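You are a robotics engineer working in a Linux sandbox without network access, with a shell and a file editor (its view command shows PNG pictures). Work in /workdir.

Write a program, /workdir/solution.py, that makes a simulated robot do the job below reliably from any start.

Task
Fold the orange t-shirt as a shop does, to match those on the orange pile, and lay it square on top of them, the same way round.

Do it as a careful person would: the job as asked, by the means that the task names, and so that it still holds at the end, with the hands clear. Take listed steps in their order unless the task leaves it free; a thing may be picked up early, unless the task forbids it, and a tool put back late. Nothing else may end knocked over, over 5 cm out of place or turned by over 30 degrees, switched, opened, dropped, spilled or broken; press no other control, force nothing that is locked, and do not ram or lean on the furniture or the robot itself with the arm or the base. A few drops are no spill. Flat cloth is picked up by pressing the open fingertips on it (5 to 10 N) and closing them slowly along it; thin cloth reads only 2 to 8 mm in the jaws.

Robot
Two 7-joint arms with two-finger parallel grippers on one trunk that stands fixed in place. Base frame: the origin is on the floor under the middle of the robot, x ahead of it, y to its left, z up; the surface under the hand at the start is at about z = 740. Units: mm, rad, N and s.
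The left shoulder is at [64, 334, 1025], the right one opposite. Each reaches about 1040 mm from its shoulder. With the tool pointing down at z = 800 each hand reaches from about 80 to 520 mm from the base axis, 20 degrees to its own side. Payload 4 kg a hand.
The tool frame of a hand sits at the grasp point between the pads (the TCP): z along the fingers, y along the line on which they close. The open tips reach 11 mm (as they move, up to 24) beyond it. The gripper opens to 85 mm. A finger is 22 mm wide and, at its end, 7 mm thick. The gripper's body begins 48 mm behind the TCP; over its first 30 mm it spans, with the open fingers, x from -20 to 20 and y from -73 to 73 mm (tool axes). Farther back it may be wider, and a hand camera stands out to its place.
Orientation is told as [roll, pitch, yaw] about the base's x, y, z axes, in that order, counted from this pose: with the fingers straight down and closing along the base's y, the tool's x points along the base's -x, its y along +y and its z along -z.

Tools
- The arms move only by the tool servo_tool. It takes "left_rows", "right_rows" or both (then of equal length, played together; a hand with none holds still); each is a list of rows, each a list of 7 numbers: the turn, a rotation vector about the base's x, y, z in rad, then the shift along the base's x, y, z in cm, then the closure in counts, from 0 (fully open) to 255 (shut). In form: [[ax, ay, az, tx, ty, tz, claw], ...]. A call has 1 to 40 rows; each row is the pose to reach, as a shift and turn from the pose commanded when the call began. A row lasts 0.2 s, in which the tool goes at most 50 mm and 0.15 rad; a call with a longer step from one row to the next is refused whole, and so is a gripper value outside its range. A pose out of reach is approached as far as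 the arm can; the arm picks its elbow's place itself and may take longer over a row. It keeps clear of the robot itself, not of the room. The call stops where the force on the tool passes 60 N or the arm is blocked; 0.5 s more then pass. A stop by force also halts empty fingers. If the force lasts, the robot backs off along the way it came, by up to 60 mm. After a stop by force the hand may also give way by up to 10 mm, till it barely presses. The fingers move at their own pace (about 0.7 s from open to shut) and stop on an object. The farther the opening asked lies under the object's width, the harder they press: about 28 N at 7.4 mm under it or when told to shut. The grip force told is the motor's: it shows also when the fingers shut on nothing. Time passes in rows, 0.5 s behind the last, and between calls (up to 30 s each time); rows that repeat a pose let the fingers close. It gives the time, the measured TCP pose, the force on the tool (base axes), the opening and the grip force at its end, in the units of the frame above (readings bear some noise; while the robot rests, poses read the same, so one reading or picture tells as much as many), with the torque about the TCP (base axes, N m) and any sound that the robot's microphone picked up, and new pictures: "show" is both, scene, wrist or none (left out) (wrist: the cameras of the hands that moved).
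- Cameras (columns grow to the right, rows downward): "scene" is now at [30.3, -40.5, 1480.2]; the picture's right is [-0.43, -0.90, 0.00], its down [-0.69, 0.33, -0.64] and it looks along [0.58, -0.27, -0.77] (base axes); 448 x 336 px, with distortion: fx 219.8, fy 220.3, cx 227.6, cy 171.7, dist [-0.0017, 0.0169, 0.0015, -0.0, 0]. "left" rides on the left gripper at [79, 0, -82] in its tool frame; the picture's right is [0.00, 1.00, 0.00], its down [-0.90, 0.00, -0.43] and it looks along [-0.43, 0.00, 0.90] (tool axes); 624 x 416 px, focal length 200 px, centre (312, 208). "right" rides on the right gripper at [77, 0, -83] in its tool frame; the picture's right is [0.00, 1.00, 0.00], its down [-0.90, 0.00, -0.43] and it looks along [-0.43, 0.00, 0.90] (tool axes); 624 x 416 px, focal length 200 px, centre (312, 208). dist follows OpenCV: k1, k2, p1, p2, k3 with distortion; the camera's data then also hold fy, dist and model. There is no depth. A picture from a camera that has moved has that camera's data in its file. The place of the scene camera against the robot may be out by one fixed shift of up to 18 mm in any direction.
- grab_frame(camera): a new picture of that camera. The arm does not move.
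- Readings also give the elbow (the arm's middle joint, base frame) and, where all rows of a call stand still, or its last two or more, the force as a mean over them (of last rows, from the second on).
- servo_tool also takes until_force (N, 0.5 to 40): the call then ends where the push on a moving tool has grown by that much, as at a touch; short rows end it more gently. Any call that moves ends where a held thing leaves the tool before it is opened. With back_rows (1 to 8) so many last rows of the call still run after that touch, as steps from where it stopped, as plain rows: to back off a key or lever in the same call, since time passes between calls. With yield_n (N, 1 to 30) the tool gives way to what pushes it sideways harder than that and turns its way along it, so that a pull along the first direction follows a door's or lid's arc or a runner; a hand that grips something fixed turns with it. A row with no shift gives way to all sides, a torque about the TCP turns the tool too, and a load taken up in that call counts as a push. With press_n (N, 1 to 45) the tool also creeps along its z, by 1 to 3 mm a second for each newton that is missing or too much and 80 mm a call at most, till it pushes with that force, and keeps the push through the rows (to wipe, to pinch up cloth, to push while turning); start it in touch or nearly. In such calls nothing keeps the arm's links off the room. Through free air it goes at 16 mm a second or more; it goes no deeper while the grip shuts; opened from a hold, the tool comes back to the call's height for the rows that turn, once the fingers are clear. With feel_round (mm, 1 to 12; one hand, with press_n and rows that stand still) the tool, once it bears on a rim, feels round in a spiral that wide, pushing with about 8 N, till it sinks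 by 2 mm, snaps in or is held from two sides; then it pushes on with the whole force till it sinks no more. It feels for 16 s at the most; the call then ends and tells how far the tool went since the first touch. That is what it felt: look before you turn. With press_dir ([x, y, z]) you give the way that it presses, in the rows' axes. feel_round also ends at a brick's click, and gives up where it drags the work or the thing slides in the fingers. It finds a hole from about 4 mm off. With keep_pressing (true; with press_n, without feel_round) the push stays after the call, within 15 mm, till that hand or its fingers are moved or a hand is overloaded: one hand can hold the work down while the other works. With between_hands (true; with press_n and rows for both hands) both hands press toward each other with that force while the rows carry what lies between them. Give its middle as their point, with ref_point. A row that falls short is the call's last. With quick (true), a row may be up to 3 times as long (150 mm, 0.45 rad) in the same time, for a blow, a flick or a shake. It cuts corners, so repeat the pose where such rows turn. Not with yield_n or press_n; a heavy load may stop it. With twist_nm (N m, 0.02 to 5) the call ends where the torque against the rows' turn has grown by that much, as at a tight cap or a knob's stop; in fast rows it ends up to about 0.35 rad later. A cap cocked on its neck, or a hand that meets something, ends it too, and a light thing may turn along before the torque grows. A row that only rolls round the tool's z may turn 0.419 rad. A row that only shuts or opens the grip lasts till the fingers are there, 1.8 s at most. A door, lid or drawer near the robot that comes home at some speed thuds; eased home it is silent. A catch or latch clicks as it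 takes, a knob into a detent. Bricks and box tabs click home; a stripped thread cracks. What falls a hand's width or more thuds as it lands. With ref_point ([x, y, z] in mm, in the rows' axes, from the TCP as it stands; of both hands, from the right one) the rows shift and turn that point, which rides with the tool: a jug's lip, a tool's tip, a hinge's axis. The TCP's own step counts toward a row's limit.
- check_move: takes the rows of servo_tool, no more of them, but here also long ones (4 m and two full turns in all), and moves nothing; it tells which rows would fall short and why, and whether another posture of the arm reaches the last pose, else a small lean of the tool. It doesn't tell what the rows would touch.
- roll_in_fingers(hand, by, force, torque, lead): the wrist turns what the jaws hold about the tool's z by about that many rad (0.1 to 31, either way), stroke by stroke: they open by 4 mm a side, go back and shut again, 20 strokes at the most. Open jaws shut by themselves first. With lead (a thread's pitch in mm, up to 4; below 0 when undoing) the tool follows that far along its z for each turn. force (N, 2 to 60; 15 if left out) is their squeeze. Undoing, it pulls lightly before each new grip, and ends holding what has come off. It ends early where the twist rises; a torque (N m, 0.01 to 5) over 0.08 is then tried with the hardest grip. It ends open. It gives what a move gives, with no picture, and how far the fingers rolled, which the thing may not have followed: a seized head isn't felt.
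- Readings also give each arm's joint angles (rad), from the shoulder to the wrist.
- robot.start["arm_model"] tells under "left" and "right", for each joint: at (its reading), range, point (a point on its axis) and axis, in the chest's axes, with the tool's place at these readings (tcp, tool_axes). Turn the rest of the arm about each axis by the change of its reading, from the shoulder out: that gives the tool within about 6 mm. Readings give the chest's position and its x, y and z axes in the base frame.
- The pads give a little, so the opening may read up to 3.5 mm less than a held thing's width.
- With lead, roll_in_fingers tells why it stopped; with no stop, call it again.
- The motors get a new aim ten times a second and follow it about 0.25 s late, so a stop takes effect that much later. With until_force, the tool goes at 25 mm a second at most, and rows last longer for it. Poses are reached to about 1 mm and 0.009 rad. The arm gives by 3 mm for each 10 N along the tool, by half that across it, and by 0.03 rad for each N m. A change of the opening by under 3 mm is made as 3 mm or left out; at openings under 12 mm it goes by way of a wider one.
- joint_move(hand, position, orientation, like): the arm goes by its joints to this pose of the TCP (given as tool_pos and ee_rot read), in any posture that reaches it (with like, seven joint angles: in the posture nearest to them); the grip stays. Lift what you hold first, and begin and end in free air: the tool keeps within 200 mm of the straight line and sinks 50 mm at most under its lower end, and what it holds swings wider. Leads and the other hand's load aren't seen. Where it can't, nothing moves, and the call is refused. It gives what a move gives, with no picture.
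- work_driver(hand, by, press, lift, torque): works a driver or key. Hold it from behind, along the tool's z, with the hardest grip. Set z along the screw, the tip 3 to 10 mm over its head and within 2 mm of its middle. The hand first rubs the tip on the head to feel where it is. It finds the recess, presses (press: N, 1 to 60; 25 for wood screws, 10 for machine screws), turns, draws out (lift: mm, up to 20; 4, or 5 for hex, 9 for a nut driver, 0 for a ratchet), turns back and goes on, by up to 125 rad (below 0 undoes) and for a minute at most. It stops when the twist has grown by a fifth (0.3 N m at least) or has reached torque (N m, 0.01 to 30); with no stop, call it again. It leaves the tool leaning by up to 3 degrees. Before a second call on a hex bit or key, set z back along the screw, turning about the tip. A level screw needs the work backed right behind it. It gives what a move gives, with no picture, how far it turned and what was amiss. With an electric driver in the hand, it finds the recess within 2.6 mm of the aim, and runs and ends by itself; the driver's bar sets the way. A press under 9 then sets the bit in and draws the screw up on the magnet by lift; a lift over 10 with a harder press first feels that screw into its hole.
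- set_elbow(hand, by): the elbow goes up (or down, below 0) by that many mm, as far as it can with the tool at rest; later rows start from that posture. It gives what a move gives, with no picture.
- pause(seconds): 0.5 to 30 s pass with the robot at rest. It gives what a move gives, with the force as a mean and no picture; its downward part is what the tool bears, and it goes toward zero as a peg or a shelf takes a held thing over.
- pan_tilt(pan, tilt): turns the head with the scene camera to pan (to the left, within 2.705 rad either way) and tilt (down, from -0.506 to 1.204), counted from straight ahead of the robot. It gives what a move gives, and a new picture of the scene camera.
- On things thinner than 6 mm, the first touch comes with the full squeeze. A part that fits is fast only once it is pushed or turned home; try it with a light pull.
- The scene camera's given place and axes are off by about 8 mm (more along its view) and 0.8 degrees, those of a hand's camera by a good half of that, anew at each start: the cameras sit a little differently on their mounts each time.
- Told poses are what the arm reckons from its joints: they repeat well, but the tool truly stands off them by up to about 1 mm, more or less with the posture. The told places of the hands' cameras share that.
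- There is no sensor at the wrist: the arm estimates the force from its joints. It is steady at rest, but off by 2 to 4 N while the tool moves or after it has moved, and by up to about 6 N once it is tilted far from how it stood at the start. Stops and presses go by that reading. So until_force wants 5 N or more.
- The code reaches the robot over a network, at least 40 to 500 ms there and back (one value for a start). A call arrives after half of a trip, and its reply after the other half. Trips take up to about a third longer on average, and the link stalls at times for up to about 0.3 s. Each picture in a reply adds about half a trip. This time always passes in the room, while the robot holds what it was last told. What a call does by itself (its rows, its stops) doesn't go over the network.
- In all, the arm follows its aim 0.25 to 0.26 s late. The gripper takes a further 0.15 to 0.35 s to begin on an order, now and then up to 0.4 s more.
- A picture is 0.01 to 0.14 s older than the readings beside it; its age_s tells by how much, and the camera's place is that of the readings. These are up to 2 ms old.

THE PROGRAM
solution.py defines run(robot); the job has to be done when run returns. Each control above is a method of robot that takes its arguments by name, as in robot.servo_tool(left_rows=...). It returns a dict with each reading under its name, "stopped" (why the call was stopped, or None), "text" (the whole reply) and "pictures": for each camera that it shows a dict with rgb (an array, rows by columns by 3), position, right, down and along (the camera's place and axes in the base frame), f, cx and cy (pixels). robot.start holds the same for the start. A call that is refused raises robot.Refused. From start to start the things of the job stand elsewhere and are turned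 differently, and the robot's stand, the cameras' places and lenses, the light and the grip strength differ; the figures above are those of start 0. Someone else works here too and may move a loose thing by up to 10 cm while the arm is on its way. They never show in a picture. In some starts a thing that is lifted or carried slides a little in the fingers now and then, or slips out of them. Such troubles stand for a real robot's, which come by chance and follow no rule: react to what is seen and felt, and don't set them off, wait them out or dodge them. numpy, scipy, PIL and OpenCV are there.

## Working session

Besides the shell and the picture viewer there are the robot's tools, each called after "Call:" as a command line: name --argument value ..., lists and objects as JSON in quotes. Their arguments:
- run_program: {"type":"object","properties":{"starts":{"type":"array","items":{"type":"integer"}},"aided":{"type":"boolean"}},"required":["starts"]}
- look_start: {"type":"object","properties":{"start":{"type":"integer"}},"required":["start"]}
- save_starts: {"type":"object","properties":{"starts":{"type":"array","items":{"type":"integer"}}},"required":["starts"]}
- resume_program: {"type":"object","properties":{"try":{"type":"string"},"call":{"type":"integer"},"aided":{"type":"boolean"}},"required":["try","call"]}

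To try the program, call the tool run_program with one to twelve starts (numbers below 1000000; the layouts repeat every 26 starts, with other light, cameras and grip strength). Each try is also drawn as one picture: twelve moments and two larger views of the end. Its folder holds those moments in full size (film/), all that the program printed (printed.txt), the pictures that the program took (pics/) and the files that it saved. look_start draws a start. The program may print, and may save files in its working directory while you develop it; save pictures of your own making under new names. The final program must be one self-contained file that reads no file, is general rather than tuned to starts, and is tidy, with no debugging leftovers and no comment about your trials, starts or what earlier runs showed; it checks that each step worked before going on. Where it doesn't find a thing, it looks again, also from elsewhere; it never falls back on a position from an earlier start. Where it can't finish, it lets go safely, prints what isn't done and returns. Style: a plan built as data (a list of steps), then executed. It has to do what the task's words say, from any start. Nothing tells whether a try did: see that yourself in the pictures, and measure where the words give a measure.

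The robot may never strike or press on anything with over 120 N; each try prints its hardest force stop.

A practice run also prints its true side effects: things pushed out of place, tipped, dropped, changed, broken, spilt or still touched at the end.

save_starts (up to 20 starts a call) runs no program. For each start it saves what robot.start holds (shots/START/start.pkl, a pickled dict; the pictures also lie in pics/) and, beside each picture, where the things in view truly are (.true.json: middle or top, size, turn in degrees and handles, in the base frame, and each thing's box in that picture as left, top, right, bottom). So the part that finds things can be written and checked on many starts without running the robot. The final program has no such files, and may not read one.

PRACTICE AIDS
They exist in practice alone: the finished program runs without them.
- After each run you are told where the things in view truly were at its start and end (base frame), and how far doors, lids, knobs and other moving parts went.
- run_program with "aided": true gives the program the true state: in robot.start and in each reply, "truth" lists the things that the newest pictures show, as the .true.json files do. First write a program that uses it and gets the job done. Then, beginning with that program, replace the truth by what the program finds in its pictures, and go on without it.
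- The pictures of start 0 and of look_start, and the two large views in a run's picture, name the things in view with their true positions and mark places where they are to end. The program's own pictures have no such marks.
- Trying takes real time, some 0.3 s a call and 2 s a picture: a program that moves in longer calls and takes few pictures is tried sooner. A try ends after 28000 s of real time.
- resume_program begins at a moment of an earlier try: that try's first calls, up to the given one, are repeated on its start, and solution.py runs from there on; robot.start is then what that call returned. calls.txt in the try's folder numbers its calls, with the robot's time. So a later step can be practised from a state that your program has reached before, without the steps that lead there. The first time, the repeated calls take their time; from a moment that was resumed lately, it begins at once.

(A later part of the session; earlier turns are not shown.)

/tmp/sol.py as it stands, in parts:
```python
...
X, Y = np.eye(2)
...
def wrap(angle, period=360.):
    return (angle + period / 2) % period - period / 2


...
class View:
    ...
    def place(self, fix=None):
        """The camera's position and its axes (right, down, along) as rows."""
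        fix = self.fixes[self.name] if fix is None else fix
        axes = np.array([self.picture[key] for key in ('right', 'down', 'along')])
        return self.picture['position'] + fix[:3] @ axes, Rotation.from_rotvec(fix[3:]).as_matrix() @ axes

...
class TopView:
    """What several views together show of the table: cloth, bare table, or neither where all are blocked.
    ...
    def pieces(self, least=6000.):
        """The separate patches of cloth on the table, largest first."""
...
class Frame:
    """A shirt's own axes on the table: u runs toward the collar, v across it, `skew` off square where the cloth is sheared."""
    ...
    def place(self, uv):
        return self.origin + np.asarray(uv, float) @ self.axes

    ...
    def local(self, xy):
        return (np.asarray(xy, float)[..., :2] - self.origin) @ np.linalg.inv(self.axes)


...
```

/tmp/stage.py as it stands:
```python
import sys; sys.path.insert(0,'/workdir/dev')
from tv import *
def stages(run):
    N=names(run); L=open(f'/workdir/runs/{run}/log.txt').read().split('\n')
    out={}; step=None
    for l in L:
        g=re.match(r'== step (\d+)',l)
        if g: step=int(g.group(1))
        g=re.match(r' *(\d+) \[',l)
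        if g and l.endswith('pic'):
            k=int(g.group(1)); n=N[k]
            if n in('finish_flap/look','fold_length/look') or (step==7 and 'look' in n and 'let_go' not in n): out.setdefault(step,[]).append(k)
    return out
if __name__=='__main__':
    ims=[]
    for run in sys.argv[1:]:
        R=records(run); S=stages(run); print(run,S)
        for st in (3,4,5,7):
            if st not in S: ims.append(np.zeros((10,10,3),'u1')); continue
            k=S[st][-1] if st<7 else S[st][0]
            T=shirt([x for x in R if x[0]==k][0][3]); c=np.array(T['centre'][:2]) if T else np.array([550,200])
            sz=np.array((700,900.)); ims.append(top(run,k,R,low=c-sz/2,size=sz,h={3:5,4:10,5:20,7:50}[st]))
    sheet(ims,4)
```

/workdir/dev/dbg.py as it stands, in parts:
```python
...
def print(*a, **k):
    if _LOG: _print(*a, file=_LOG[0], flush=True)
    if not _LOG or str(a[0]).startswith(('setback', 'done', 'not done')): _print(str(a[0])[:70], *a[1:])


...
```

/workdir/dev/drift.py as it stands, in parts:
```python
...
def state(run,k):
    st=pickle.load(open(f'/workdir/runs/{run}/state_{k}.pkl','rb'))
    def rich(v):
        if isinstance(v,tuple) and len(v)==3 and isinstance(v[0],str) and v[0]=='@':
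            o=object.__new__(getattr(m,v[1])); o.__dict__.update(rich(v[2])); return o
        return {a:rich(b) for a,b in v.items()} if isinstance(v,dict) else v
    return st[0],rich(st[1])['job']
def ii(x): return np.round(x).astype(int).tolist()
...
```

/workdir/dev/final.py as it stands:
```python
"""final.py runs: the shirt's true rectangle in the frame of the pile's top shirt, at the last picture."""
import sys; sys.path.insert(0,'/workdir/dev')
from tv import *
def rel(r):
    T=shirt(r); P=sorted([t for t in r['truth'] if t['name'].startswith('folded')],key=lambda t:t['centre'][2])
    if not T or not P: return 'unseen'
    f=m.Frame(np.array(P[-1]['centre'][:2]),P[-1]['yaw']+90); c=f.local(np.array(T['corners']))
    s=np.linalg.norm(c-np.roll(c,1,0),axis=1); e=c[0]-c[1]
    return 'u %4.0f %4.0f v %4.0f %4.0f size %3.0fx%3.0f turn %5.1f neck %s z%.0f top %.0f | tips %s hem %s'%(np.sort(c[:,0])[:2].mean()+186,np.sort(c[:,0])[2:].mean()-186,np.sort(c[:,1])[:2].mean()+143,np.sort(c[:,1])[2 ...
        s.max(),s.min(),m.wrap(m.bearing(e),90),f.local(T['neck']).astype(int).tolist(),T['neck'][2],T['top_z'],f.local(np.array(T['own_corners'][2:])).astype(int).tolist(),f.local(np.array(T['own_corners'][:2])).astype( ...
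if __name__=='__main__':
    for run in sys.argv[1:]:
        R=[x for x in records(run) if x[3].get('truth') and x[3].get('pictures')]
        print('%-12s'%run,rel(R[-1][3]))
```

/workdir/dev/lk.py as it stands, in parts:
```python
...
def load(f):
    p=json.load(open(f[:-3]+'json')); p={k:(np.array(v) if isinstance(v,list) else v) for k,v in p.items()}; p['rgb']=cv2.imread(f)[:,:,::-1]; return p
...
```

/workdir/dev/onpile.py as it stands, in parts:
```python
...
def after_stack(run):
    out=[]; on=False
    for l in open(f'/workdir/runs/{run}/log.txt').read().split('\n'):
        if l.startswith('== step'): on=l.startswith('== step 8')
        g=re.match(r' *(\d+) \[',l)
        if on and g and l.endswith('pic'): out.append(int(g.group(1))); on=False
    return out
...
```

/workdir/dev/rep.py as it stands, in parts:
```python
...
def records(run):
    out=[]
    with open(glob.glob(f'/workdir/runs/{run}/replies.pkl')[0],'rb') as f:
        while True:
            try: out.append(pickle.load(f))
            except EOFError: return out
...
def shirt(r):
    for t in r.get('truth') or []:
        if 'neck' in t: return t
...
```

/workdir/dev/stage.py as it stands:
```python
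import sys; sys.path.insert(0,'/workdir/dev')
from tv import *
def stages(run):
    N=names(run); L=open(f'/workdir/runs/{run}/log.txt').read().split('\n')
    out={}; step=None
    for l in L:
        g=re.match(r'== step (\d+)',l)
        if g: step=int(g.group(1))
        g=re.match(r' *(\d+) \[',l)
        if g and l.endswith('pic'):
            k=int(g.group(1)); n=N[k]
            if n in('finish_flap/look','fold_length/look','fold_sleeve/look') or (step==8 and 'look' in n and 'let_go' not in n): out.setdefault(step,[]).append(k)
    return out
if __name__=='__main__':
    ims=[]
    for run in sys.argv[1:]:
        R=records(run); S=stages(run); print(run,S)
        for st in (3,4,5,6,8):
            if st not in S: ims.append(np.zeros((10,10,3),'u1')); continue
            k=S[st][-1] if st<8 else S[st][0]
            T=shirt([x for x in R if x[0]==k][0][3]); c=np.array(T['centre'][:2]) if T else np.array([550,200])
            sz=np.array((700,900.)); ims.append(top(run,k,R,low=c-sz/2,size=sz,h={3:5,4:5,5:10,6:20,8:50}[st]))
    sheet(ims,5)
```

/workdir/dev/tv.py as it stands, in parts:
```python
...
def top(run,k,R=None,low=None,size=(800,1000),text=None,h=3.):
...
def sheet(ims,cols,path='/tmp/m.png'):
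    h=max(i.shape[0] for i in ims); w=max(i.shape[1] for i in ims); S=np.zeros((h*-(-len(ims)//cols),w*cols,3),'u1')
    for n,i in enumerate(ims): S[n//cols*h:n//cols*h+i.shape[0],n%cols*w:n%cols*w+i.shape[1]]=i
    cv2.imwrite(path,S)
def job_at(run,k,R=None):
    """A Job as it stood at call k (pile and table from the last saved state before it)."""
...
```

View /tmp/m.png

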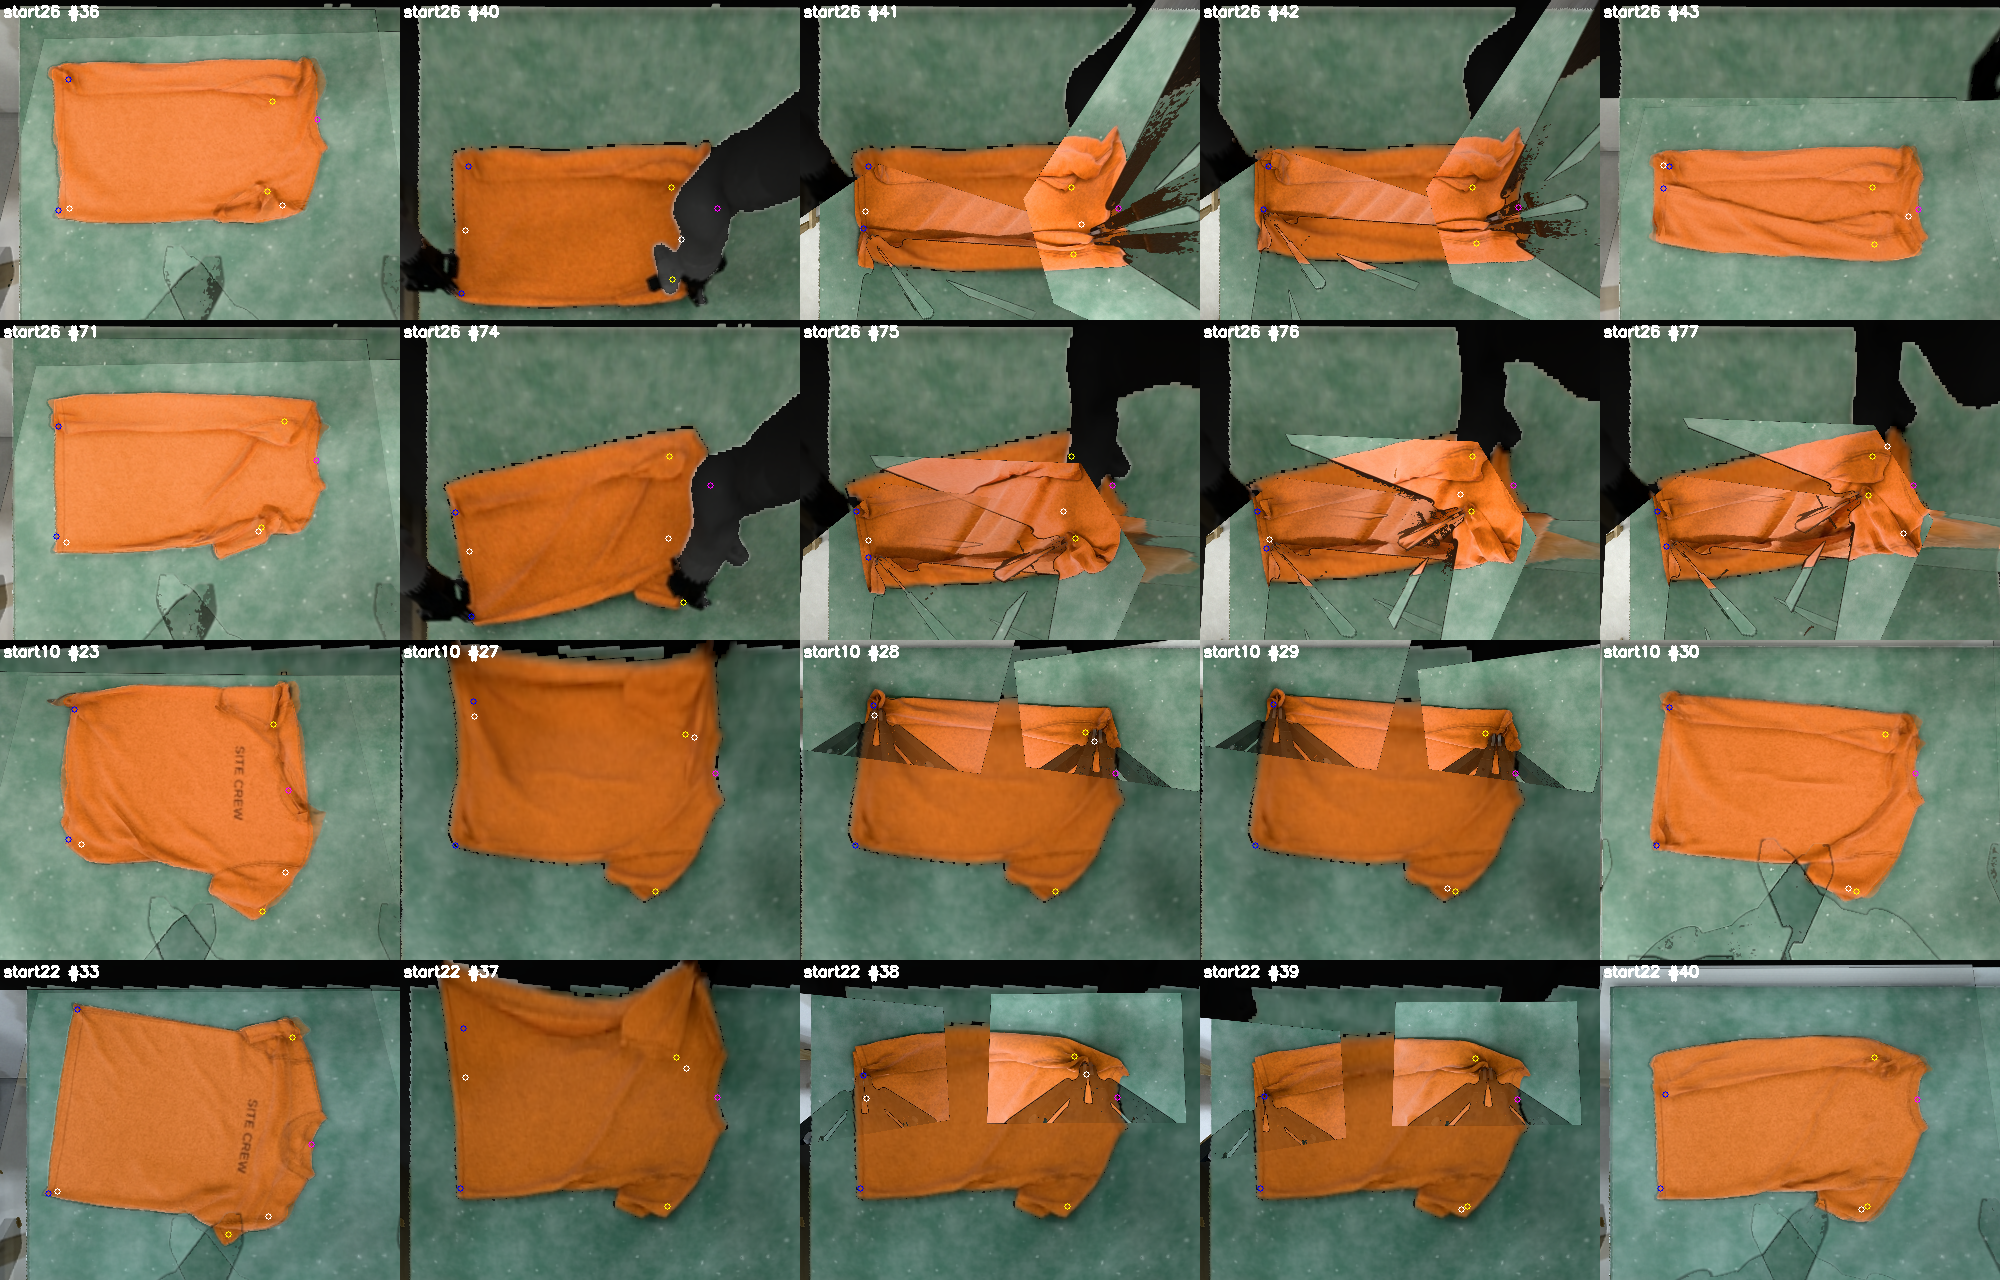

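```bash
cd /workdir; cat > /tmp/flap.py <<'E'
import sys; sys.path.insert(0,'/workdir/dev')
from final import *
import ast
for run in sorted(os.listdir('/workdir/runs')):
    if run[:3] not in sys.argv[1:]: continue
    L=open(f'/workdir/runs/{run}/log.txt').read().split('\n'); R={x[0]:x[3] for x in records(run)}
    for i,l in enumerate(L):
        g=re.match(r'== step 3 .* after call (\d+)',l)
        if not g: continue
        k=int(g.group(1)); st=pickle.load(open(f'/workdir/runs/{run}/state_{k}.pkl','rb'))[1]
        sh=st['job']['shirt'][2]; f=m.Frame(sh['origin'],sh['angle']); hs=[f.local(st['aim'][h][2]['tip']).round().astype(int).tolist() for h in m.HANDS]
        full=[x.split()[-1] for x in L[max(0,i-22):i] if 'fullness' in x][-2:]
        j=i+1; out=''; 
        while j<len(L) and not L[j].startswith('== step'):
            g=re.match(r' *(\d+) \[',L[j])
            if g and 'finish_flap/look' in L[j]:
                T=shirt(R[int(g.group(1))]); 
                if T: c=f.local(np.array(T['own_corners'])); out='hem v %s tips v %s top %.0f'%(np.sort(c[:2,1]).round(),np.sort(c[2:,1]).round(),T['top_z'])
            if 'setback' in L[j]: out+=' '+L[j][9:40]
            j+=1
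        end=''
        for x in L[j:]:
            if x.startswith('== step 3'): break
            if x.startswith('== step 8'): end='?'
            g=re.match(r' *(\d+) \[',x)
            if end=='?' and g and x.endswith('pic'):
                T=shirt(R[int(g.group(1))]); end='END top %.0f'%T['top_z']
        print('%-12s'%run,k,hs,full,out,end)
E
python /tmp/flap.py 027 028 029
```

```text
027_start0   27 [[24, 157], [581, 147]] ['0.2', '1'] hem v [-240.   26.] tips v [-339.   54.] top 780 END top 812
027_start12  40 [[30, 168], [592, 157]] ['0.275', '0.826'] hem v [-213.   72.] tips v [-265.   61.] top 780 END top 816
027_start13  28 [[37, 163], [592, 164]] ['0.942'] hem v [-231.   25.] tips v [-334.   70.] top 789 END top 830
027_start17  43 [[21, 155], [584, 163]] ['0.507', '0.913'] hem v [-222.   58.] tips v [-345.   87.] top 774 
027_start19  43 [[8, 154], [567, 201]] ['0.227', '0.986'] hem v [-232.   67.] tips v [-339.   84.] top 773 END top 815
027_start20  38 [[7, 149], [559, 208]] ['0.404', '0.783'] hem v [-230.   69.] tips v [-258.   87.] top 770 END top 816
027_start21  27 [[39, 164], [598, 124]] ['0.942'] hem v [-257.   53.] tips v [-368.   22.] top 784 the far side is not folded in s the shirt is no longer in the h 
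027_start21  43 [[23, 150], [597, 174]] ['0.232', '0.797'] hem v [-235.   60.] tips v [-292.   94.] top 779 END top 817
027_start6   33 [[-9, 131], [544, 173]] ['0.939'] hem v [-214.   65.] tips v [-357.   90.] top 793 END top 817
027_start7   21 [[-29, 78], [513, 200]] ['0.821'] hem v [-239.  103.] tips v [-316.  103.] top 784 the shirt lies face up the shirt is no longer in the h 
027_start7   32 [[4, 169], [559, 164]] ['0.884'] hem v [-246.   38.] tips v [-296.   83.] top 775 
027_start8   32 [[9, 127], [559, 205]] ['0.942'] hem v [-191.   75.] tips v [-350.   95.] top 781 END top 810
028_start1   27 [[39, 145], [594, 140]] ['1'] hem v [-200.   77.] tips v [-353.   38.] top 779 END top 818
028_start11  44 [[21, 137], [581, 161]] ['1'] hem v [-203.   89.] tips v [-345.   73.] top 782 END top 822
028_start14  27 [[48, 198], [599, 132]] ['0.841'] hem v [-243.   60.] tips v [-357.    1.] top 778 END top 821
028_start15  27 [[29, 169], [599, 178]] ['0.391', '0.986'] hem v [-236.   47.] tips v [-282.   94.] top 772 END top 815
028_start2   27 [[32, 157], [587, 175]] ['0.899'] hem v [-251.   40.] tips v [-314.  100.] top 773 END top 814
028_start25  29 [[25, 151], [594, 168]] ['0.522', '0.971'] hem v [-244.   52.] tips v [-307.   74.] top 782 END top 814
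028_start29  27 [[41, 144], [596, 143]] ['0.912'] hem v [-250.   71.] tips v [-352.   33.] top 780 the far side is not folded in s the shirt is no longer in the h 
028_start29  43 [[38, 160], [604, 168]] ['0.217', '1'] hem v [-218.   51.] tips v [-290.   44.] top 786 the shirt does not lie flat the shirt is no longer in the h 
028_start29  59 [[44, 172], [598, 135]] ['0.986'] hem v [-174.   88.] tips v [-270.   11.] top 781 the shirt does not lie flat the shirt is no longer in the h 
028_start30  57 [[27, 164], [586, 190]] ['0.702', '0.797'] hem v [-207.   70.] tips v [-225.  100.] top 780 
028_start43  48 [[33, 148], [604, 164]] ['0.884'] hem v [-218.   87.] tips v [-351.   96.] top 782 END top 819
028_start46  26 [[27, 168], [597, 180]] ['0.957'] hem v [-241.   46.] tips v [-293.   95.] top 770 END top 821
028_start5   29 [[55, 169], [610, 162]] ['0.319', '0.957'] hem v [-227.   53.] tips v [-324.   78.] top 780 
028_start5   82 [[38, 163], [597, 143]] ['0.377', '0.986'] hem v [-248.   62.] tips v [-346.   53.] top 780 END top 813
028_start9   27 [[16, 161], [561, 265]] ['0.161', '0.986'] hem v [-239.   41.] tips v [-223.   59.] top 774 the shirt does not lie flat the shirt is no longer in the h 
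028_start9   46 [[38, 171], [608, 183]] ['0.179', '0.812'] hem v [-218.   62.] tips v [-285.  100.] top 777 END top 820
028_start9   138 [[32, 136], [600, 148]] ['0.275', '0.971'] hem v [-204.   89.] tips v [-298.   53.] top 774 
029_start10  27 [[34, 106], [587, 155]] ['0.971'] hem v [-241.  104.] tips v [-312.   85.] top 790 END top 836
029_start18  27 [[39, 157], [595, 153]] ['0.362', '0.986'] hem v [-248.   60.] tips v [-340.   79.] top 780 END top 815
029_start22  37 [[31, 183], [586, 172]] ['0.75', '0.739'] hem v [-219.   16.] tips v [-274.   96.] top 782 END top 817
029_start23  28 [[36, 166], [591, 141]] ['0.25', '1'] hem v [-244.   42.] tips v [-343.   48.] top 778 END top 818
029_start24  29 [[19, 136], [572, 183]] ['0.913'] hem v [-227.   76.] tips v [-306.   72.] top 773 END top 814
029_start26  28 [[46, 136], [601, 127]] ['0.971'] hem v [-220.  105.] tips v [-344.   44.] top 779 
029_start26  64 [[26, 159], [584, 171]] ['0.197', '0.783'] hem v [-214.   61.] tips v [-260.   85.] top 771 END top 819
029_start33  27 [[38, 139], [593, 121]] ['0.913'] hem v [-242.   78.] tips v [-358.    0.] top 784 END top 819
029_start34  32 [[28, 150], [583, 168]] ['0.986'] hem v [-230.   47.] tips v [-357.   90.] top 767 END top 818
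029_start38  27 [[16, 121], [570, 156]] ['0.957'] hem v [-259.  114.] tips v [-346.   54.] top 789 END top 814
029_start39  27 [[33, 168], [588, 151]] ['1'] hem v [-242.   50.] tips v [-333.   62.] top 769 END top 815
029_start42  28 [[43, 175], [598, 152]] ['0.957'] hem v [-241.   13.] tips v [-331.   35.] top 775 END top 813
029_start45  28 [[26, 130], [580, 166]] ['0.768'] hem v [-233.   73.] tips v [-367.   89.] top 773 END top 811
```

```bash
cd /workdir; cat dev/drift.py; python dev/drift.py $(ls runs | grep ^029_)
```

```text
"""drift.py runs: neck's lateral place through the stages (truth in the program's frames)."""
import sys; sys.path.insert(0,'/workdir/dev')
from tv import *
def state(run,k):
    st=pickle.load(open(f'/workdir/runs/{run}/state_{k}.pkl','rb'))
    def rich(v):
        if isinstance(v,tuple) and len(v)==3 and isinstance(v[0],str) and v[0]=='@':
            o=object.__new__(getattr(m,v[1])); o.__dict__.update(rich(v[2])); return o
        return {a:rich(b) for a,b in v.items()} if isinstance(v,dict) else v
    return st[0],rich(st[1])['job']
def ii(x): return np.round(x).astype(int).tolist()
if __name__=='__main__':
  for run in sys.argv[1:]:
    R=records(run); D={x[0]:x[3] for x in R}; print(run)
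    ks=sorted(int(re.findall(r'(\d+)\.pkl',p)[0]) for p in glob.glob(f'/workdir/runs/{run}/state_*.pkl'))
    for k in ks:
        i,j=state(run,k); kk=max([n for n in D if n<=k and D[n].get('pictures')]); T=shirt(D[kk])
        if not T or i<4: continue
        f=j['shirt'] if i<=6 else j['packet'] if i<=8 else j['pile']
        L=lambda p: ii(f.local(np.array(p)))
        print('  before step',i,'#%d'%k,'ang %.1f'%f.angle,'neck',L(T['neck']),'hem',L(T['own_corners'][:2]),'corners',L(T['corners']) if i>=6 else '', 'far',ii(j['far_edge']) if i==4 else '', 'pile %s %.1f'%(ii(f.local(j['pile'].origin)),m.wrap(j['pile'].angle-f.angle)) if i==8 else '')
029_start10
  before step 4 #30 ang -95.3 neck [636, -5] hem [[7, -242], [7, 104]] corners  far [139, 141] 
  before step 5 #34 ang -95.3 neck [636, -5] hem [[7, -242], [7, 104]] corners  far  
  before step 6 #40 ang -89.6 neck [647, -1] hem [[33, -25], [14, 107]] corners [[649, -122], [621, 130], [17, 149], [-14, -114]] far  
  before step 7 #45 ang 85.2 neck [150, 10] hem [[59, 29], [89, -100]] corners [[-162, -145], [105, -142], [146, 127], [-184, 133]] far  
  before step 8 #59 ang 84.9 neck [151, 11] hem [[60, 29], [91, -100]] corners [[-160, -146], [107, -141], [147, 128], [-183, 132]] far  pile [-457, -4] 1.2
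029_start18
  before step 4 #30 ang -89.7 neck [649, -1] hem [[27, -245], [11, 63]] corners  far [144, 155] 
  before step 5 #34 ang -89.7 neck [649, -1] hem [[27, -245], [11, 63]] corners  far  
  before step 6 #41 ang -89.3 neck [657, -8] hem [[39, -6], [12, 56]] corners [[654, -126], [634, 135], [-4, 118], [-12, -101]] far  
  before step 7 #46 ang 89.7 neck [166, 15] hem [[57, 15], [84, -39]] corners [[-181, -132], [163, -128], [160, 130], [-175, 151]] far  
  before step 8 #59 ang 88.9 neck [166, 19] hem [[57, 18], [85, -37]] corners [[-178, -133], [166, -124], [159, 134], [-176, 150]] far  pile [-454, -7] 1.0
029_start22
  before step 4 #40 ang -90.1 neck [652, -2] hem [[10, -227], [22, 9]] corners  far [131, 157] 
  before step 5 #45 ang -90.1 neck [652, -2] hem [[10, -227], [22, 9]] corners  far  
  before step 6 #52 ang -88.3 neck [659, -6] hem [[17, -23], [24, 15]] corners [[657, -108], [656, 88], [-1, 106], [-1, -113]] far  
  before step 7 #61 ang 94.9 neck [119, -2] hem [[83, 18], [70, -22]] corners [[-172, 144], [-182, -142], [157, -97], [119, 124]] far  
  before step 8 #75 ang 95.2 neck [118, -3] hem [[83, 17], [69, -23]] corners [[-172, 144], [-184, -142], [155, -98], [119, 123]] far  pile [-452, 1] 0.0
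029_start23
  before step 4 #31 ang -88.2 neck [652, -3] hem [[-5, -249], [13, 37]] corners  far [134, 151] 
  before step 5 #35 ang -88.2 neck [652, -3] hem [[-5, -249], [13, 37]] corners  far  
  before step 6 #42 ang -87.7 neck [658, -8] hem [[16, -22], [15, 41]] corners [[652, -128], [628, 144], [-3, 122], [-8, -118]] far  
  before step 7 #47 ang 92.9 neck [173, 15] hem [[74, 28], [76, -29]] corners [[-185, 144], [-178, -138], [156, -137], [151, 131]] far  
  before step 8 #62 ang 92.9 neck [175, 17] hem [[76, 30], [78, -27]] corners [[-183, 146], [-176, -136], [158, -134], [153, 133]] far  pile [-448, 5] -2.6
029_start24
  before step 4 #32 ang -95.0 neck [648, -1] hem [[-1, -225], [-2, 78]] corners  far [151, 149] 
  before step 5 #36 ang -95.0 neck [648, -1] hem [[-1, -225], [-2, 78]] corners  far  
  before step 6 #43 ang -90.0 neck [653, -5] hem [[14, 9], [-1, 70]] corners [[649, -137], [634, 136], [-8, 126], [4, -112]] far  
  before step 7 #49 ang 91.7 neck [155, -8] hem [[74, 1], [94, -65]] corners [[-178, 149], [-183, -144], [141, -146], [146, 123]] far  
  before step 8 #62 ang 91.5 neck [156, -7] hem [[75, 2], [95, -63]] corners [[-178, 149], [-181, -144], [143, -145], [147, 124]] far  pile [-462, -4] 1.3
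029_start26
  before step 4 #31 ang -89.2 neck [650, -3] hem [[0, -219], [29, 106]] corners  far [143, 146] 
  before step 5 #36 ang -89.2 neck [650, -3] hem [[0, -219], [29, 106]] corners  far  
  before step 4 #67 ang -91.9 neck [650, -5] hem [[5, -216], [2, 59]] corners  far [141, 150] 
  before step 5 #71 ang -91.9 neck [650, -5] hem [[5, -216], [2, 59]] corners  far  
  before step 6 #78 ang -78.1 neck [644, -6] hem [[10, -31], [5, 62]] corners [[627, -137], [631, 136], [-1, 122], [-10, -110]] far  
  before step 7 #83 ang 105.0 neck [166, 1] hem [[71, 40], [76, -55]] corners [[-184, 141], [-179, -134], [159, -130], [149, 137]] far  
  before step 8 #97 ang 105.3 neck [168, 0] hem [[73, 40], [78, -56]] corners [[-181, 141], [-177, -133], [160, -131], [152, 136]] far  pile [-456, 1] -0.2
029_start33
  before step 4 #31 ang -89.1 neck [639, 3] hem [[-5, -249], [42, 73]] corners  far [144, 152] 
  before step 5 #35 ang -89.1 neck [639, 3] hem [[-5, -249], [42, 73]] corners  far  
  before step 6 #42 ang -91.9 neck [646, 2] hem [[11, 9], [41, 78]] corners [[648, -133], [620, 133], [20, 117], [-11, -119]] far  
  before step 7 #47 ang 87.9 neck [174, 0] hem [[78, -2], [58, -86]] corners [[-172, -140], [153, -133], [163, 128], [-179, 148]] far  
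  before step 8 #60 ang 87.9 neck [175, 1] hem [[79, -1], [59, -86]] corners [[-171, -139], [154, -132], [164, 128], [-178, 149]] far  pile [-449, -3] 0.5
029_start34
  before step 4 #35 ang -91.9 neck [654, -4] hem [[-1, -230], [3, 47]] corners  far [141, 151] 
  before step 5 #39 ang -91.9 neck [654, -5] hem [[-1, -230], [3, 47]] corners  far  
  before step 6 #46 ang -89.8 neck [658, -5] hem [[16, 1], [3, 42]] corners [[647, -136], [637, 138], [-10, 125], [-3, -118]] far  
  before step 7 #52 ang 88.5 neck [161, 10] hem [[73, 15], [89, -24]] corners [[-180, 141], [-176, -141], [155, -144], [140, 144]] far  
  before step 8 #66 ang 88.6 neck [163, 11] hem [[75, 17], [91, -23]] corners [[-178, 143], [-174, -139], [157, -142], [142, 146]] far  pile [-448, -3] 1.6
029_start38
  before step 4 #31 ang -93.7 neck [642, 1] hem [[34, -261], [13, 112]] corners  far [141, 148] 
  before step 5 #35 ang -93.7 neck [642, 1] hem [[34, -261], [13, 112]] corners  far  
  before step 6 #42 ang -91.5 neck [656, -13] hem [[44, 68], [13, 109]] corners [[662, -124], [629, 119], [-4, 124], [6, -90]] far  
  before step 7 #47 ang 91.2 neck [165, 2] hem [[49, -67], [78, -112]] corners [[-172, 145], [-189, -147], [145, -137], [170, 112]] far  
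  before step 8 #61 ang 90.9 neck [167, 4] hem [[52, -65], [81, -111]] corners [[-171, 145], [-186, -146], [148, -135], [172, 114]] far  pile [-441, 4] -1.3
029_start39
  before step 4 #30 ang -89.1 neck [643, -1] hem [[-1, -244], [16, 47]] corners  far [140, 156] 
  before step 5 #34 ang -89.1 neck [643, -1] hem [[-1, -244], [16, 47]] corners  far  
  before step 6 #40 ang -88.6 neck [657, -13] hem [[18, -4], [18, 42]] corners [[653, -129], [642, 125], [-2, 121], [2, -124]] far  
  before step 7 #45 ang 93.1 neck [165, 17] hem [[84, 6], [84, -44]] corners [[-167, 151], [-181, -136], [151, -124], [161, 110]] far  
  before step 8 #58 ang 92.5 neck [166, 20] hem [[85, 8], [86, -42]] corners [[-167, 150], [-178, -137], [154, -122], [161, 113]] far  pile [-447, -7] 1.2
029_start42
  before step 4 #31 ang -87.9 neck [651, -2] hem [[-6, -244], [22, 10]] corners  far [134, 142] 
  before step 5 #35 ang -87.9 neck [651, -2] hem [[-6, -244], [22, 10]] corners  far  
  before step 6 #41 ang -89.2 neck [656, -5] hem [[20, -42], [24, 15]] corners [[648, -131], [646, 126], [-1, 116], [-8, -116]] far  
  before step 7 #46 ang 95.5 neck [170, 5] hem [[83, 27], [64, -19]] corners [[-180, 143], [-180, -142], [167, -123], [161, 118]] far  
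  before step 8 #60 ang 95.7 neck [172, 4] hem [[85, 26], [65, -20]] corners [[-178, 143], [-179, -142], [168, -125], [163, 117]] far  pile [-448, 4] -2.3
029_start45
  before step 4 #31 ang -94.1 neck [652, -4] hem [[2, -234], [-3, 72]] corners  far [148, 152] 
  before step 5 #35 ang -94.1 neck [652, -4] hem [[2, -234], [-3, 72]] corners  far  
  before step 6 #41 ang -90.5 neck [660, -10] hem [[24, 26], [0, 62]] corners [[651, -144], [617, 141], [-7, 118], [27, -94]] far  
  before step 7 #46 ang 91.4 neck [122, 8] hem [[60, -12], [83, -57]] corners [[-175, 145], [-177, -140], [155, -135], [163, 121]] far  
  before step 8 #59 ang 91.0 neck [124, 9] hem [[62, -11], [85, -56]] corners [[-174, 145], [-174, -140], [158, -133], [165, 123]] far  pile [-443, -5] 0.6
```

```bash
cd /workdir; python - <<'E'
import sys; sys.path.insert(0,'/workdir/dev')
from stage import *
ims=[]
for n in (18,39,38,45,23,33):
    run=f'029_start{n}'; R=records(run); S=stages(run)
    for st in (3,5,6):
        k=S[st][-1]; T=shirt([x for x in R if x[0]==k][0][3]); c=np.array(T['centre'][:2])
        sz=np.array((620,800.)); ims.append(cv2.resize(top(run,k,R,low=c-sz/2,size=sz,h={3:5,4:5,5:10,6:20,8:50}[st]),None,fx=1.6,fy=1.6,interpolation=cv2.INTER_CUBIC))
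sheet([ims[3*r+c] for h in (0,3) for c in range(3) for r in range(h,h+3)][:18],3)
sheet(ims[:12],3)
E
```

```text
(no output)
```

View /tmp/m.png

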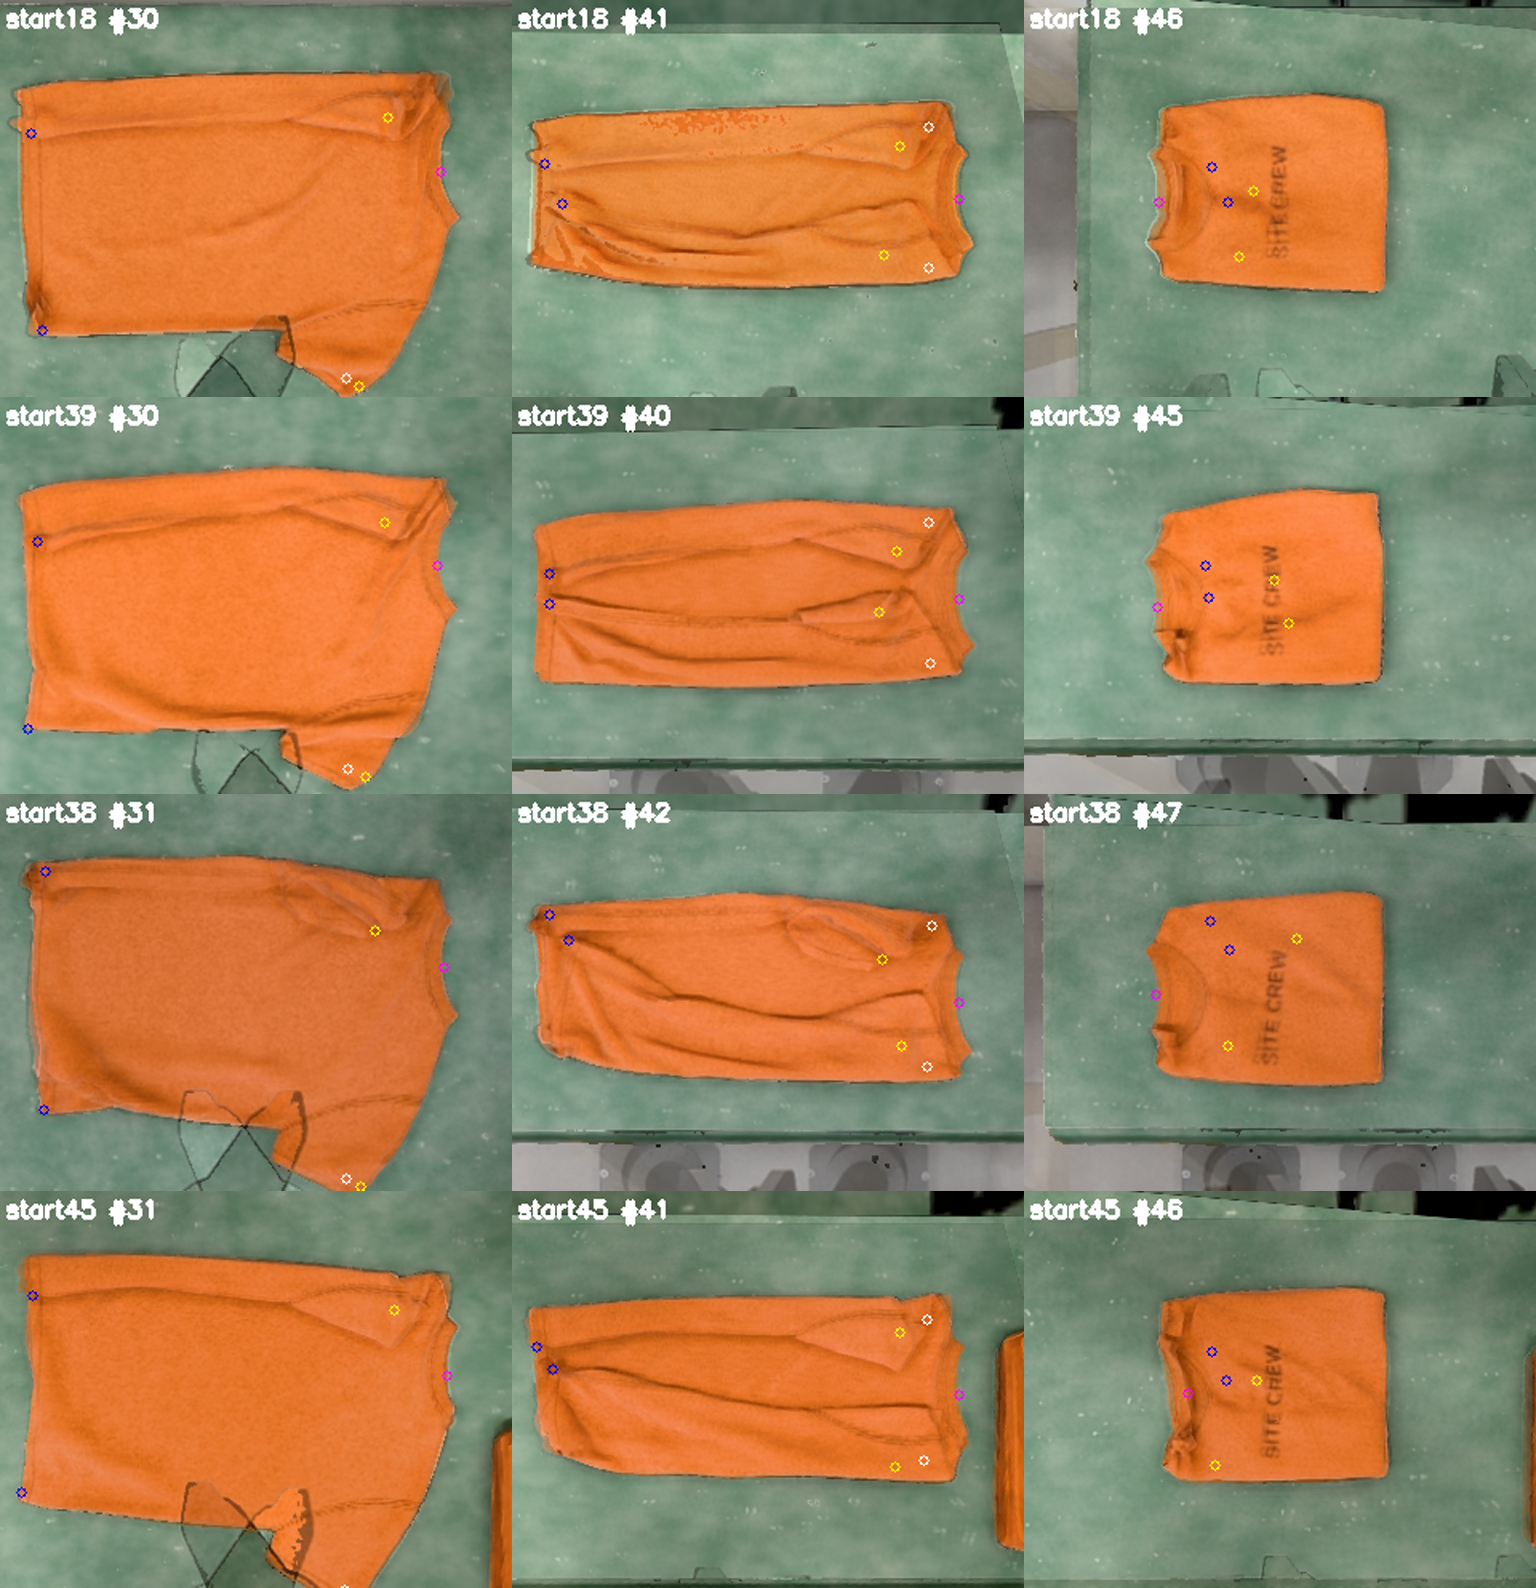

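```bash
cd /workdir; cat > /tmp/pe.py <<'E'
import sys; sys.path.insert(0,'/workdir/dev')
from drift import *
from onpile import after_stack
E=[]
for run in sorted(os.listdir('/workdir/runs')):
    if run[:3] not in sys.argv[1:]: continue
    R=records(run); D={x[0]:x[3] for x in R}
    ks=sorted(int(re.findall(r'(\d+)\.pkl',p)[0]) for p in glob.glob(f'/workdir/runs/{run}/state_*.pkl'))
    for k in ks:
        i,j=state(run,k)
        if i!=8: continue
        kk=max([n for n in D if n<=k and D[n].get('pictures')]); k2=[a for a in after_stack(run) if a>k]
        if not k2: continue
        out=[]
        for c in (kk,k2[0]):
            P=sorted([t for t in D[c]['truth'] if t['name'].startswith('folded')],key=lambda t:t['centre'][2])
            f=m.Frame(np.array(P[-1]['centre'][:2]),P[-1]['yaw']+90); out.append([*f.local(j['pile'].origin),m.wrap(j['pile'].angle-f.angle)])
        T0,T1=shirt(D[kk]),shirt(D[k2[0]]); a,b=j['packet'].local(np.array(T0['neck'])),j['pile'].local(np.array(T1['neck']))
        st=[x for x in R if k<x[0]<k2[0] and x[1]=='servo_tool'][-3][3]
        print('%-12s'%run,np.round(out[0],1),np.round(out[1],1),'neck',ii(a),ii(b),'pile in packet',ii(j['packet'].local(j['pile'].origin)),'%.1f'%m.wrap(j['pile'].angle-j['packet'].angle),'gaps',st['left_finger_gap'],st['right_finger_gap'],'fold',ii(j.get('fold_edge',0)))
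        E.append(out[1]+[b[1]-a[1]])
print(np.mean(E,0).round(1),np.std(E,0).round(1))
E
python /tmp/pe.py 029
```

```text
029_start10  [-5.3 -3.5  1.1] [-5.3 -3.5  1.1] neck [151, 11] [159, 27] pile in packet [-457, -4] 1.2 gaps 3.9 7.1 fold [-183, -189]
029_start18  [ 4.6 -4.3  0.9] [ 4.6 -4.3  0.9] neck [166, 19] [171, 27] pile in packet [-454, -7] 1.0 gaps 6.4 7.6 fold [-185, -187]
029_start22  [ 5.8 -3.4  1.2] [ 5.8 -3.4  1.2] neck [118, -3] [159, 9] pile in packet [-452, 1] 0.0 gaps 5.2 6.8 fold [-190, -182]
029_start23  [ 5.4  1.6 -1.8] [ 5.4  1.6 -1.8] neck [175, 17] [174, 16] pile in packet [-448, 5] -2.6 gaps 4.4 8.1 fold [-183, -189]
029_start24  [-2.8 -4.4  1.7] [-0.8 -4.4  1.7] neck [156, -7] [160, 0] pile in packet [-462, -4] 1.3 gaps 6.5 6.8 fold [-185, -187]
029_start26  [ 3.1 -5.3  1.1] [ 3.1 -5.3  1.1] neck [168, 0] [161, 13] pile in packet [-456, 1] -0.2 gaps 7.7 6.6 fold [-183, -189]
029_start33  [ 5.5 -4.1  1.4] [ 5.5 -4.1  1.4] neck [175, 1] [164, -6] pile in packet [-449, -3] 0.5 gaps 4.8 6.0 fold [-186, -186]
029_start34  [ 8.8 -7.1  0.2] [ 8.8 -7.1  0.2] neck [163, 11] [160, 1] pile in packet [-448, -3] 1.6 gaps 7.9 7.7 fold [-180, -192]
029_start38  [ 7.5  3.1 -0.4] [ 8.5  3.1 -0.4] neck [167, 4] [161, 20] pile in packet [-441, 4] -1.3 gaps 5.3 7.1 fold [-193, -179]
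029_start39  [ 4.5 -4.3  0.7] [ 6.5 -4.4  0.7] neck [166, 20] [158, 36] pile in packet [-447, -7] 1.2 gaps 5.3 7.7 fold [-191, -181]
029_start42  [ 5.3  1.1 -1.6] [ 7.3  1.1 -0.6] neck [172, 4] [165, -6] pile in packet [-448, 4] -2.3 gaps 8.4 6.8 fold [-188, -184]
029_start45  [ 8.9 -5.9  0.6] [ 8.9 -5.9  0.6] neck [124, 9] [184, 17] pile in packet [-443, -5] 0.6 gaps 5.9 7.9 fold [-188, -184]
[ 4.9 -3.1  0.5  5.6] [4.  3.1 1.  9.5]
```

```bash
cd /workdir; cat > /tmp/pe2.py <<'E'
import sys; sys.path.insert(0,'/workdir/dev')
from drift import *
from onpile import after_stack
E=[];X=[]
for run in sorted(os.listdir('/workdir/runs')):
    if run[:3] not in sys.argv[1:]: continue
    R=records(run); D={x[0]:x[3] for x in R}
    ks=sorted(int(re.findall(r'(\d+)\.pkl',p)[0]) for p in glob.glob(f'/workdir/runs/{run}/state_*.pkl'))
    i,j=state(run,ks[1]); P=[t for c in range(0,ks[1]+1) if c in D for t in D[c].get('truth') or [] if t['name'].startswith('folded') and t['centre'][2]>760]
    f=m.Frame(np.array(P[-1]['centre'][:2]),P[-1]['yaw']+90); E.append([*f.local(j['pile'].origin),m.wrap(j['pile'].angle-f.angle)])
    for k in after_stack(run):
        j=job_at(run,k,R); T=j.truth
        P=sorted([t for t in D[k]['truth'] if t['name'].startswith('folded')],key=lambda t:t['centre'][2]); f=m.Frame(np.array(P[-1]['centre'][:2]),P[-1]['yaw']+90)
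        c=f.local(np.array(T['corners'])); out=''
        for h in (51,56):
            pc=m.TopView([v for v in j.views if v.name=='right'],f.origin-450,f.origin+450,(h,)).pieces()[0]; uv=f.local(pc.points)
            out+=' | %s %s'%(ii(uv.min(0)),ii(uv.max(0)))
        print('%-12s'%run,'true',ii(c.min(0)),ii([f.local(np.array(T['neck']))[0]+12,c[:,1].max()]),out,'cam',ii(f.local([v for v in j.views if v.name=='right'][0].place()[0])))
        X.append([*(uv.min(0)-c.min(0)),uv[:,0].max()-f.local(np.array(T['neck']))[0],uv[:,1].max()-c[:,1].max()])
print('initial pile error',np.mean(E,0).round(1),np.std(E,0).round(1)); print(np.mean(X,0).round(1),np.std(X,0).round(1))
E
python /tmp/pe2.py 028 029; grep -h '"folded' -A12 shots/0/pics/000_scene.true.json | head -5; python -c "
import json;print([t for t in json.load(open('/workdir/shots/0/pics/000_right.true.json'))['things'] if t['name'].startswith('folded')])"
```

```text
028_start1   true [-206, -171] [160, 143]  | [-206, -169] [166, 144] | [-205, -166] [164, 141] cam [-52, 35]
028_start11  true [-182, -134] [182, 151]  | [-193, -160] [189, 156] | [-193, -159] [187, 155] cam [-58, 25]
028_start14  true [-201, -151] [177, 141]  | [-206, -154] [193, 163] | [-204, -151] [190, 161] cam [-56, 29]
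028_start15  true [-189, -162] [167, 139]  | [-196, -168] [174, 146] | [-195, -166] [172, 144] cam [-51, 36]
028_start2   true [-184, -138] [181, 157]  | [-196, -146] [181, 163] | [-195, -145] [178, 160] cam [-57, 37]
028_start25  true [-181, -119] [179, 152]  | [-193, -145] [181, 165] | [-191, -142] [178, 163] cam [-52, 38]
028_start43  true [-191, -145] [183, 140]  | [-207, -158] [189, 152] | [-206, -155] [187, 151] cam [-58, 35]
028_start46  true [-181, -136] [188, 147]  | [-191, -146] [187, 160] | [-188, -143] [184, 158] cam [-49, 38]
028_start5   true [-182, -155] [195, 144]  | [-191, -166] [198, 146] | [-189, -164] [194, 146] cam [-52, 30]
028_start9   true [-205, -143] [170, 152]  | [-209, -157] [178, 159] | [-207, -155] [176, 158] cam [-54, 26]
029_start10  true [-193, -149] [165, 152]  | [-205, -154] [171, 155] | [-203, -153] [168, 154] cam [-69, 24]
029_start18  true [-189, -144] [187, 142]  | [-199, -160] [186, 148] | [-196, -158] [184, 148] cam [-58, 33]
029_start22  true [-186, -144] [177, 135]  | [-202, -158] [178, 158] | [-200, -156] [175, 156] cam [-51, 36]
029_start23  true [-178, -157] [192, 150]  | [-190, -161] [191, 155] | [-187, -159] [189, 153] cam [-56, 42]
029_start24  true [-196, -160] [171, 135]  | [-202, -169] [175, 144] | [-199, -167] [172, 143] cam [-62, 39]
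029_start26  true [-187, -142] [175, 152]  | [-196, -155] [177, 153] | [-195, -153] [175, 152] cam [-50, 52]
029_start33  true [-188, -151] [182, 130]  | [-192, -163] [182, 144] | [-192, -161] [179, 142] cam [-60, 25]
029_start34  true [-184, -168] [181, 135]  | [-186, -159] [183, 139] | [-186, -156] [180, 139] cam [-53, 27]
029_start38  true [-181, -141] [182, 153]  | [-186, -154] [185, 156] | [-184, -151] [182, 156] cam [-52, 35]
029_start39  true [-185, -146] [176, 142]  | [-195, -162] [181, 153] | [-193, -159] [179, 152] cam [-54, 28]
029_start42  true [-194, -150] [184, 147]  | [-206, -161] [185, 152] | [-205, -158] [183, 152] cam [-52, 47]
029_start45  true [-181, -154] [204, 136]  | [-190, -168] [200, 149] | [-187, -167] [197, 147] cam [-47, 29]
initial pile error [ 2.9  0.5 -0.7] [2.9 1.1 0.4]
[-7.2 -8.3 12.7  7. ] [4.1 7.9 4.3 5.7]
{"time_s": 0.0, "things": [{"name": "orange t-shirt", "centre": [545.0, -279.0, 781.0], "corners": [[509.0, -387.0, 769.0], [683.0, -308.0, 742.0], [573.0, -163.0, 747.0], [416.0, -211.0, 752.0]], "top_z": 881.0, "own_corners": [[420.0, -210.0, 742.0], [549.0, -261.0, 741.0], [445.0, -338.0, 743.0], [492.0, -188.0, 741.0]], "lies_open": 0.13, "neck": [680.0, -315.0, 749.0], "box": [199, 153, 256, 214]}, {"name": "folded orange t-shirt", "centre": [466.0, -762.0, 769.0], "size": [286.0, 372.0, 20.0], "yaw": -89.0, "tilt": 0, "foot_top_z": [760.0, 779.0], "box": [289, 128, 383, 195]}]}
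[{'name': 'folded orange t-shirt', 'centre': [466.0, -762.0, 769.0], 'size': [286.0, 372.0, 20.0], 'yaw': -89.0, 'tilt': 0, 'foot_top_z': [760.0, 779.0], 'box': [100, 96, 262, 249]}]
```

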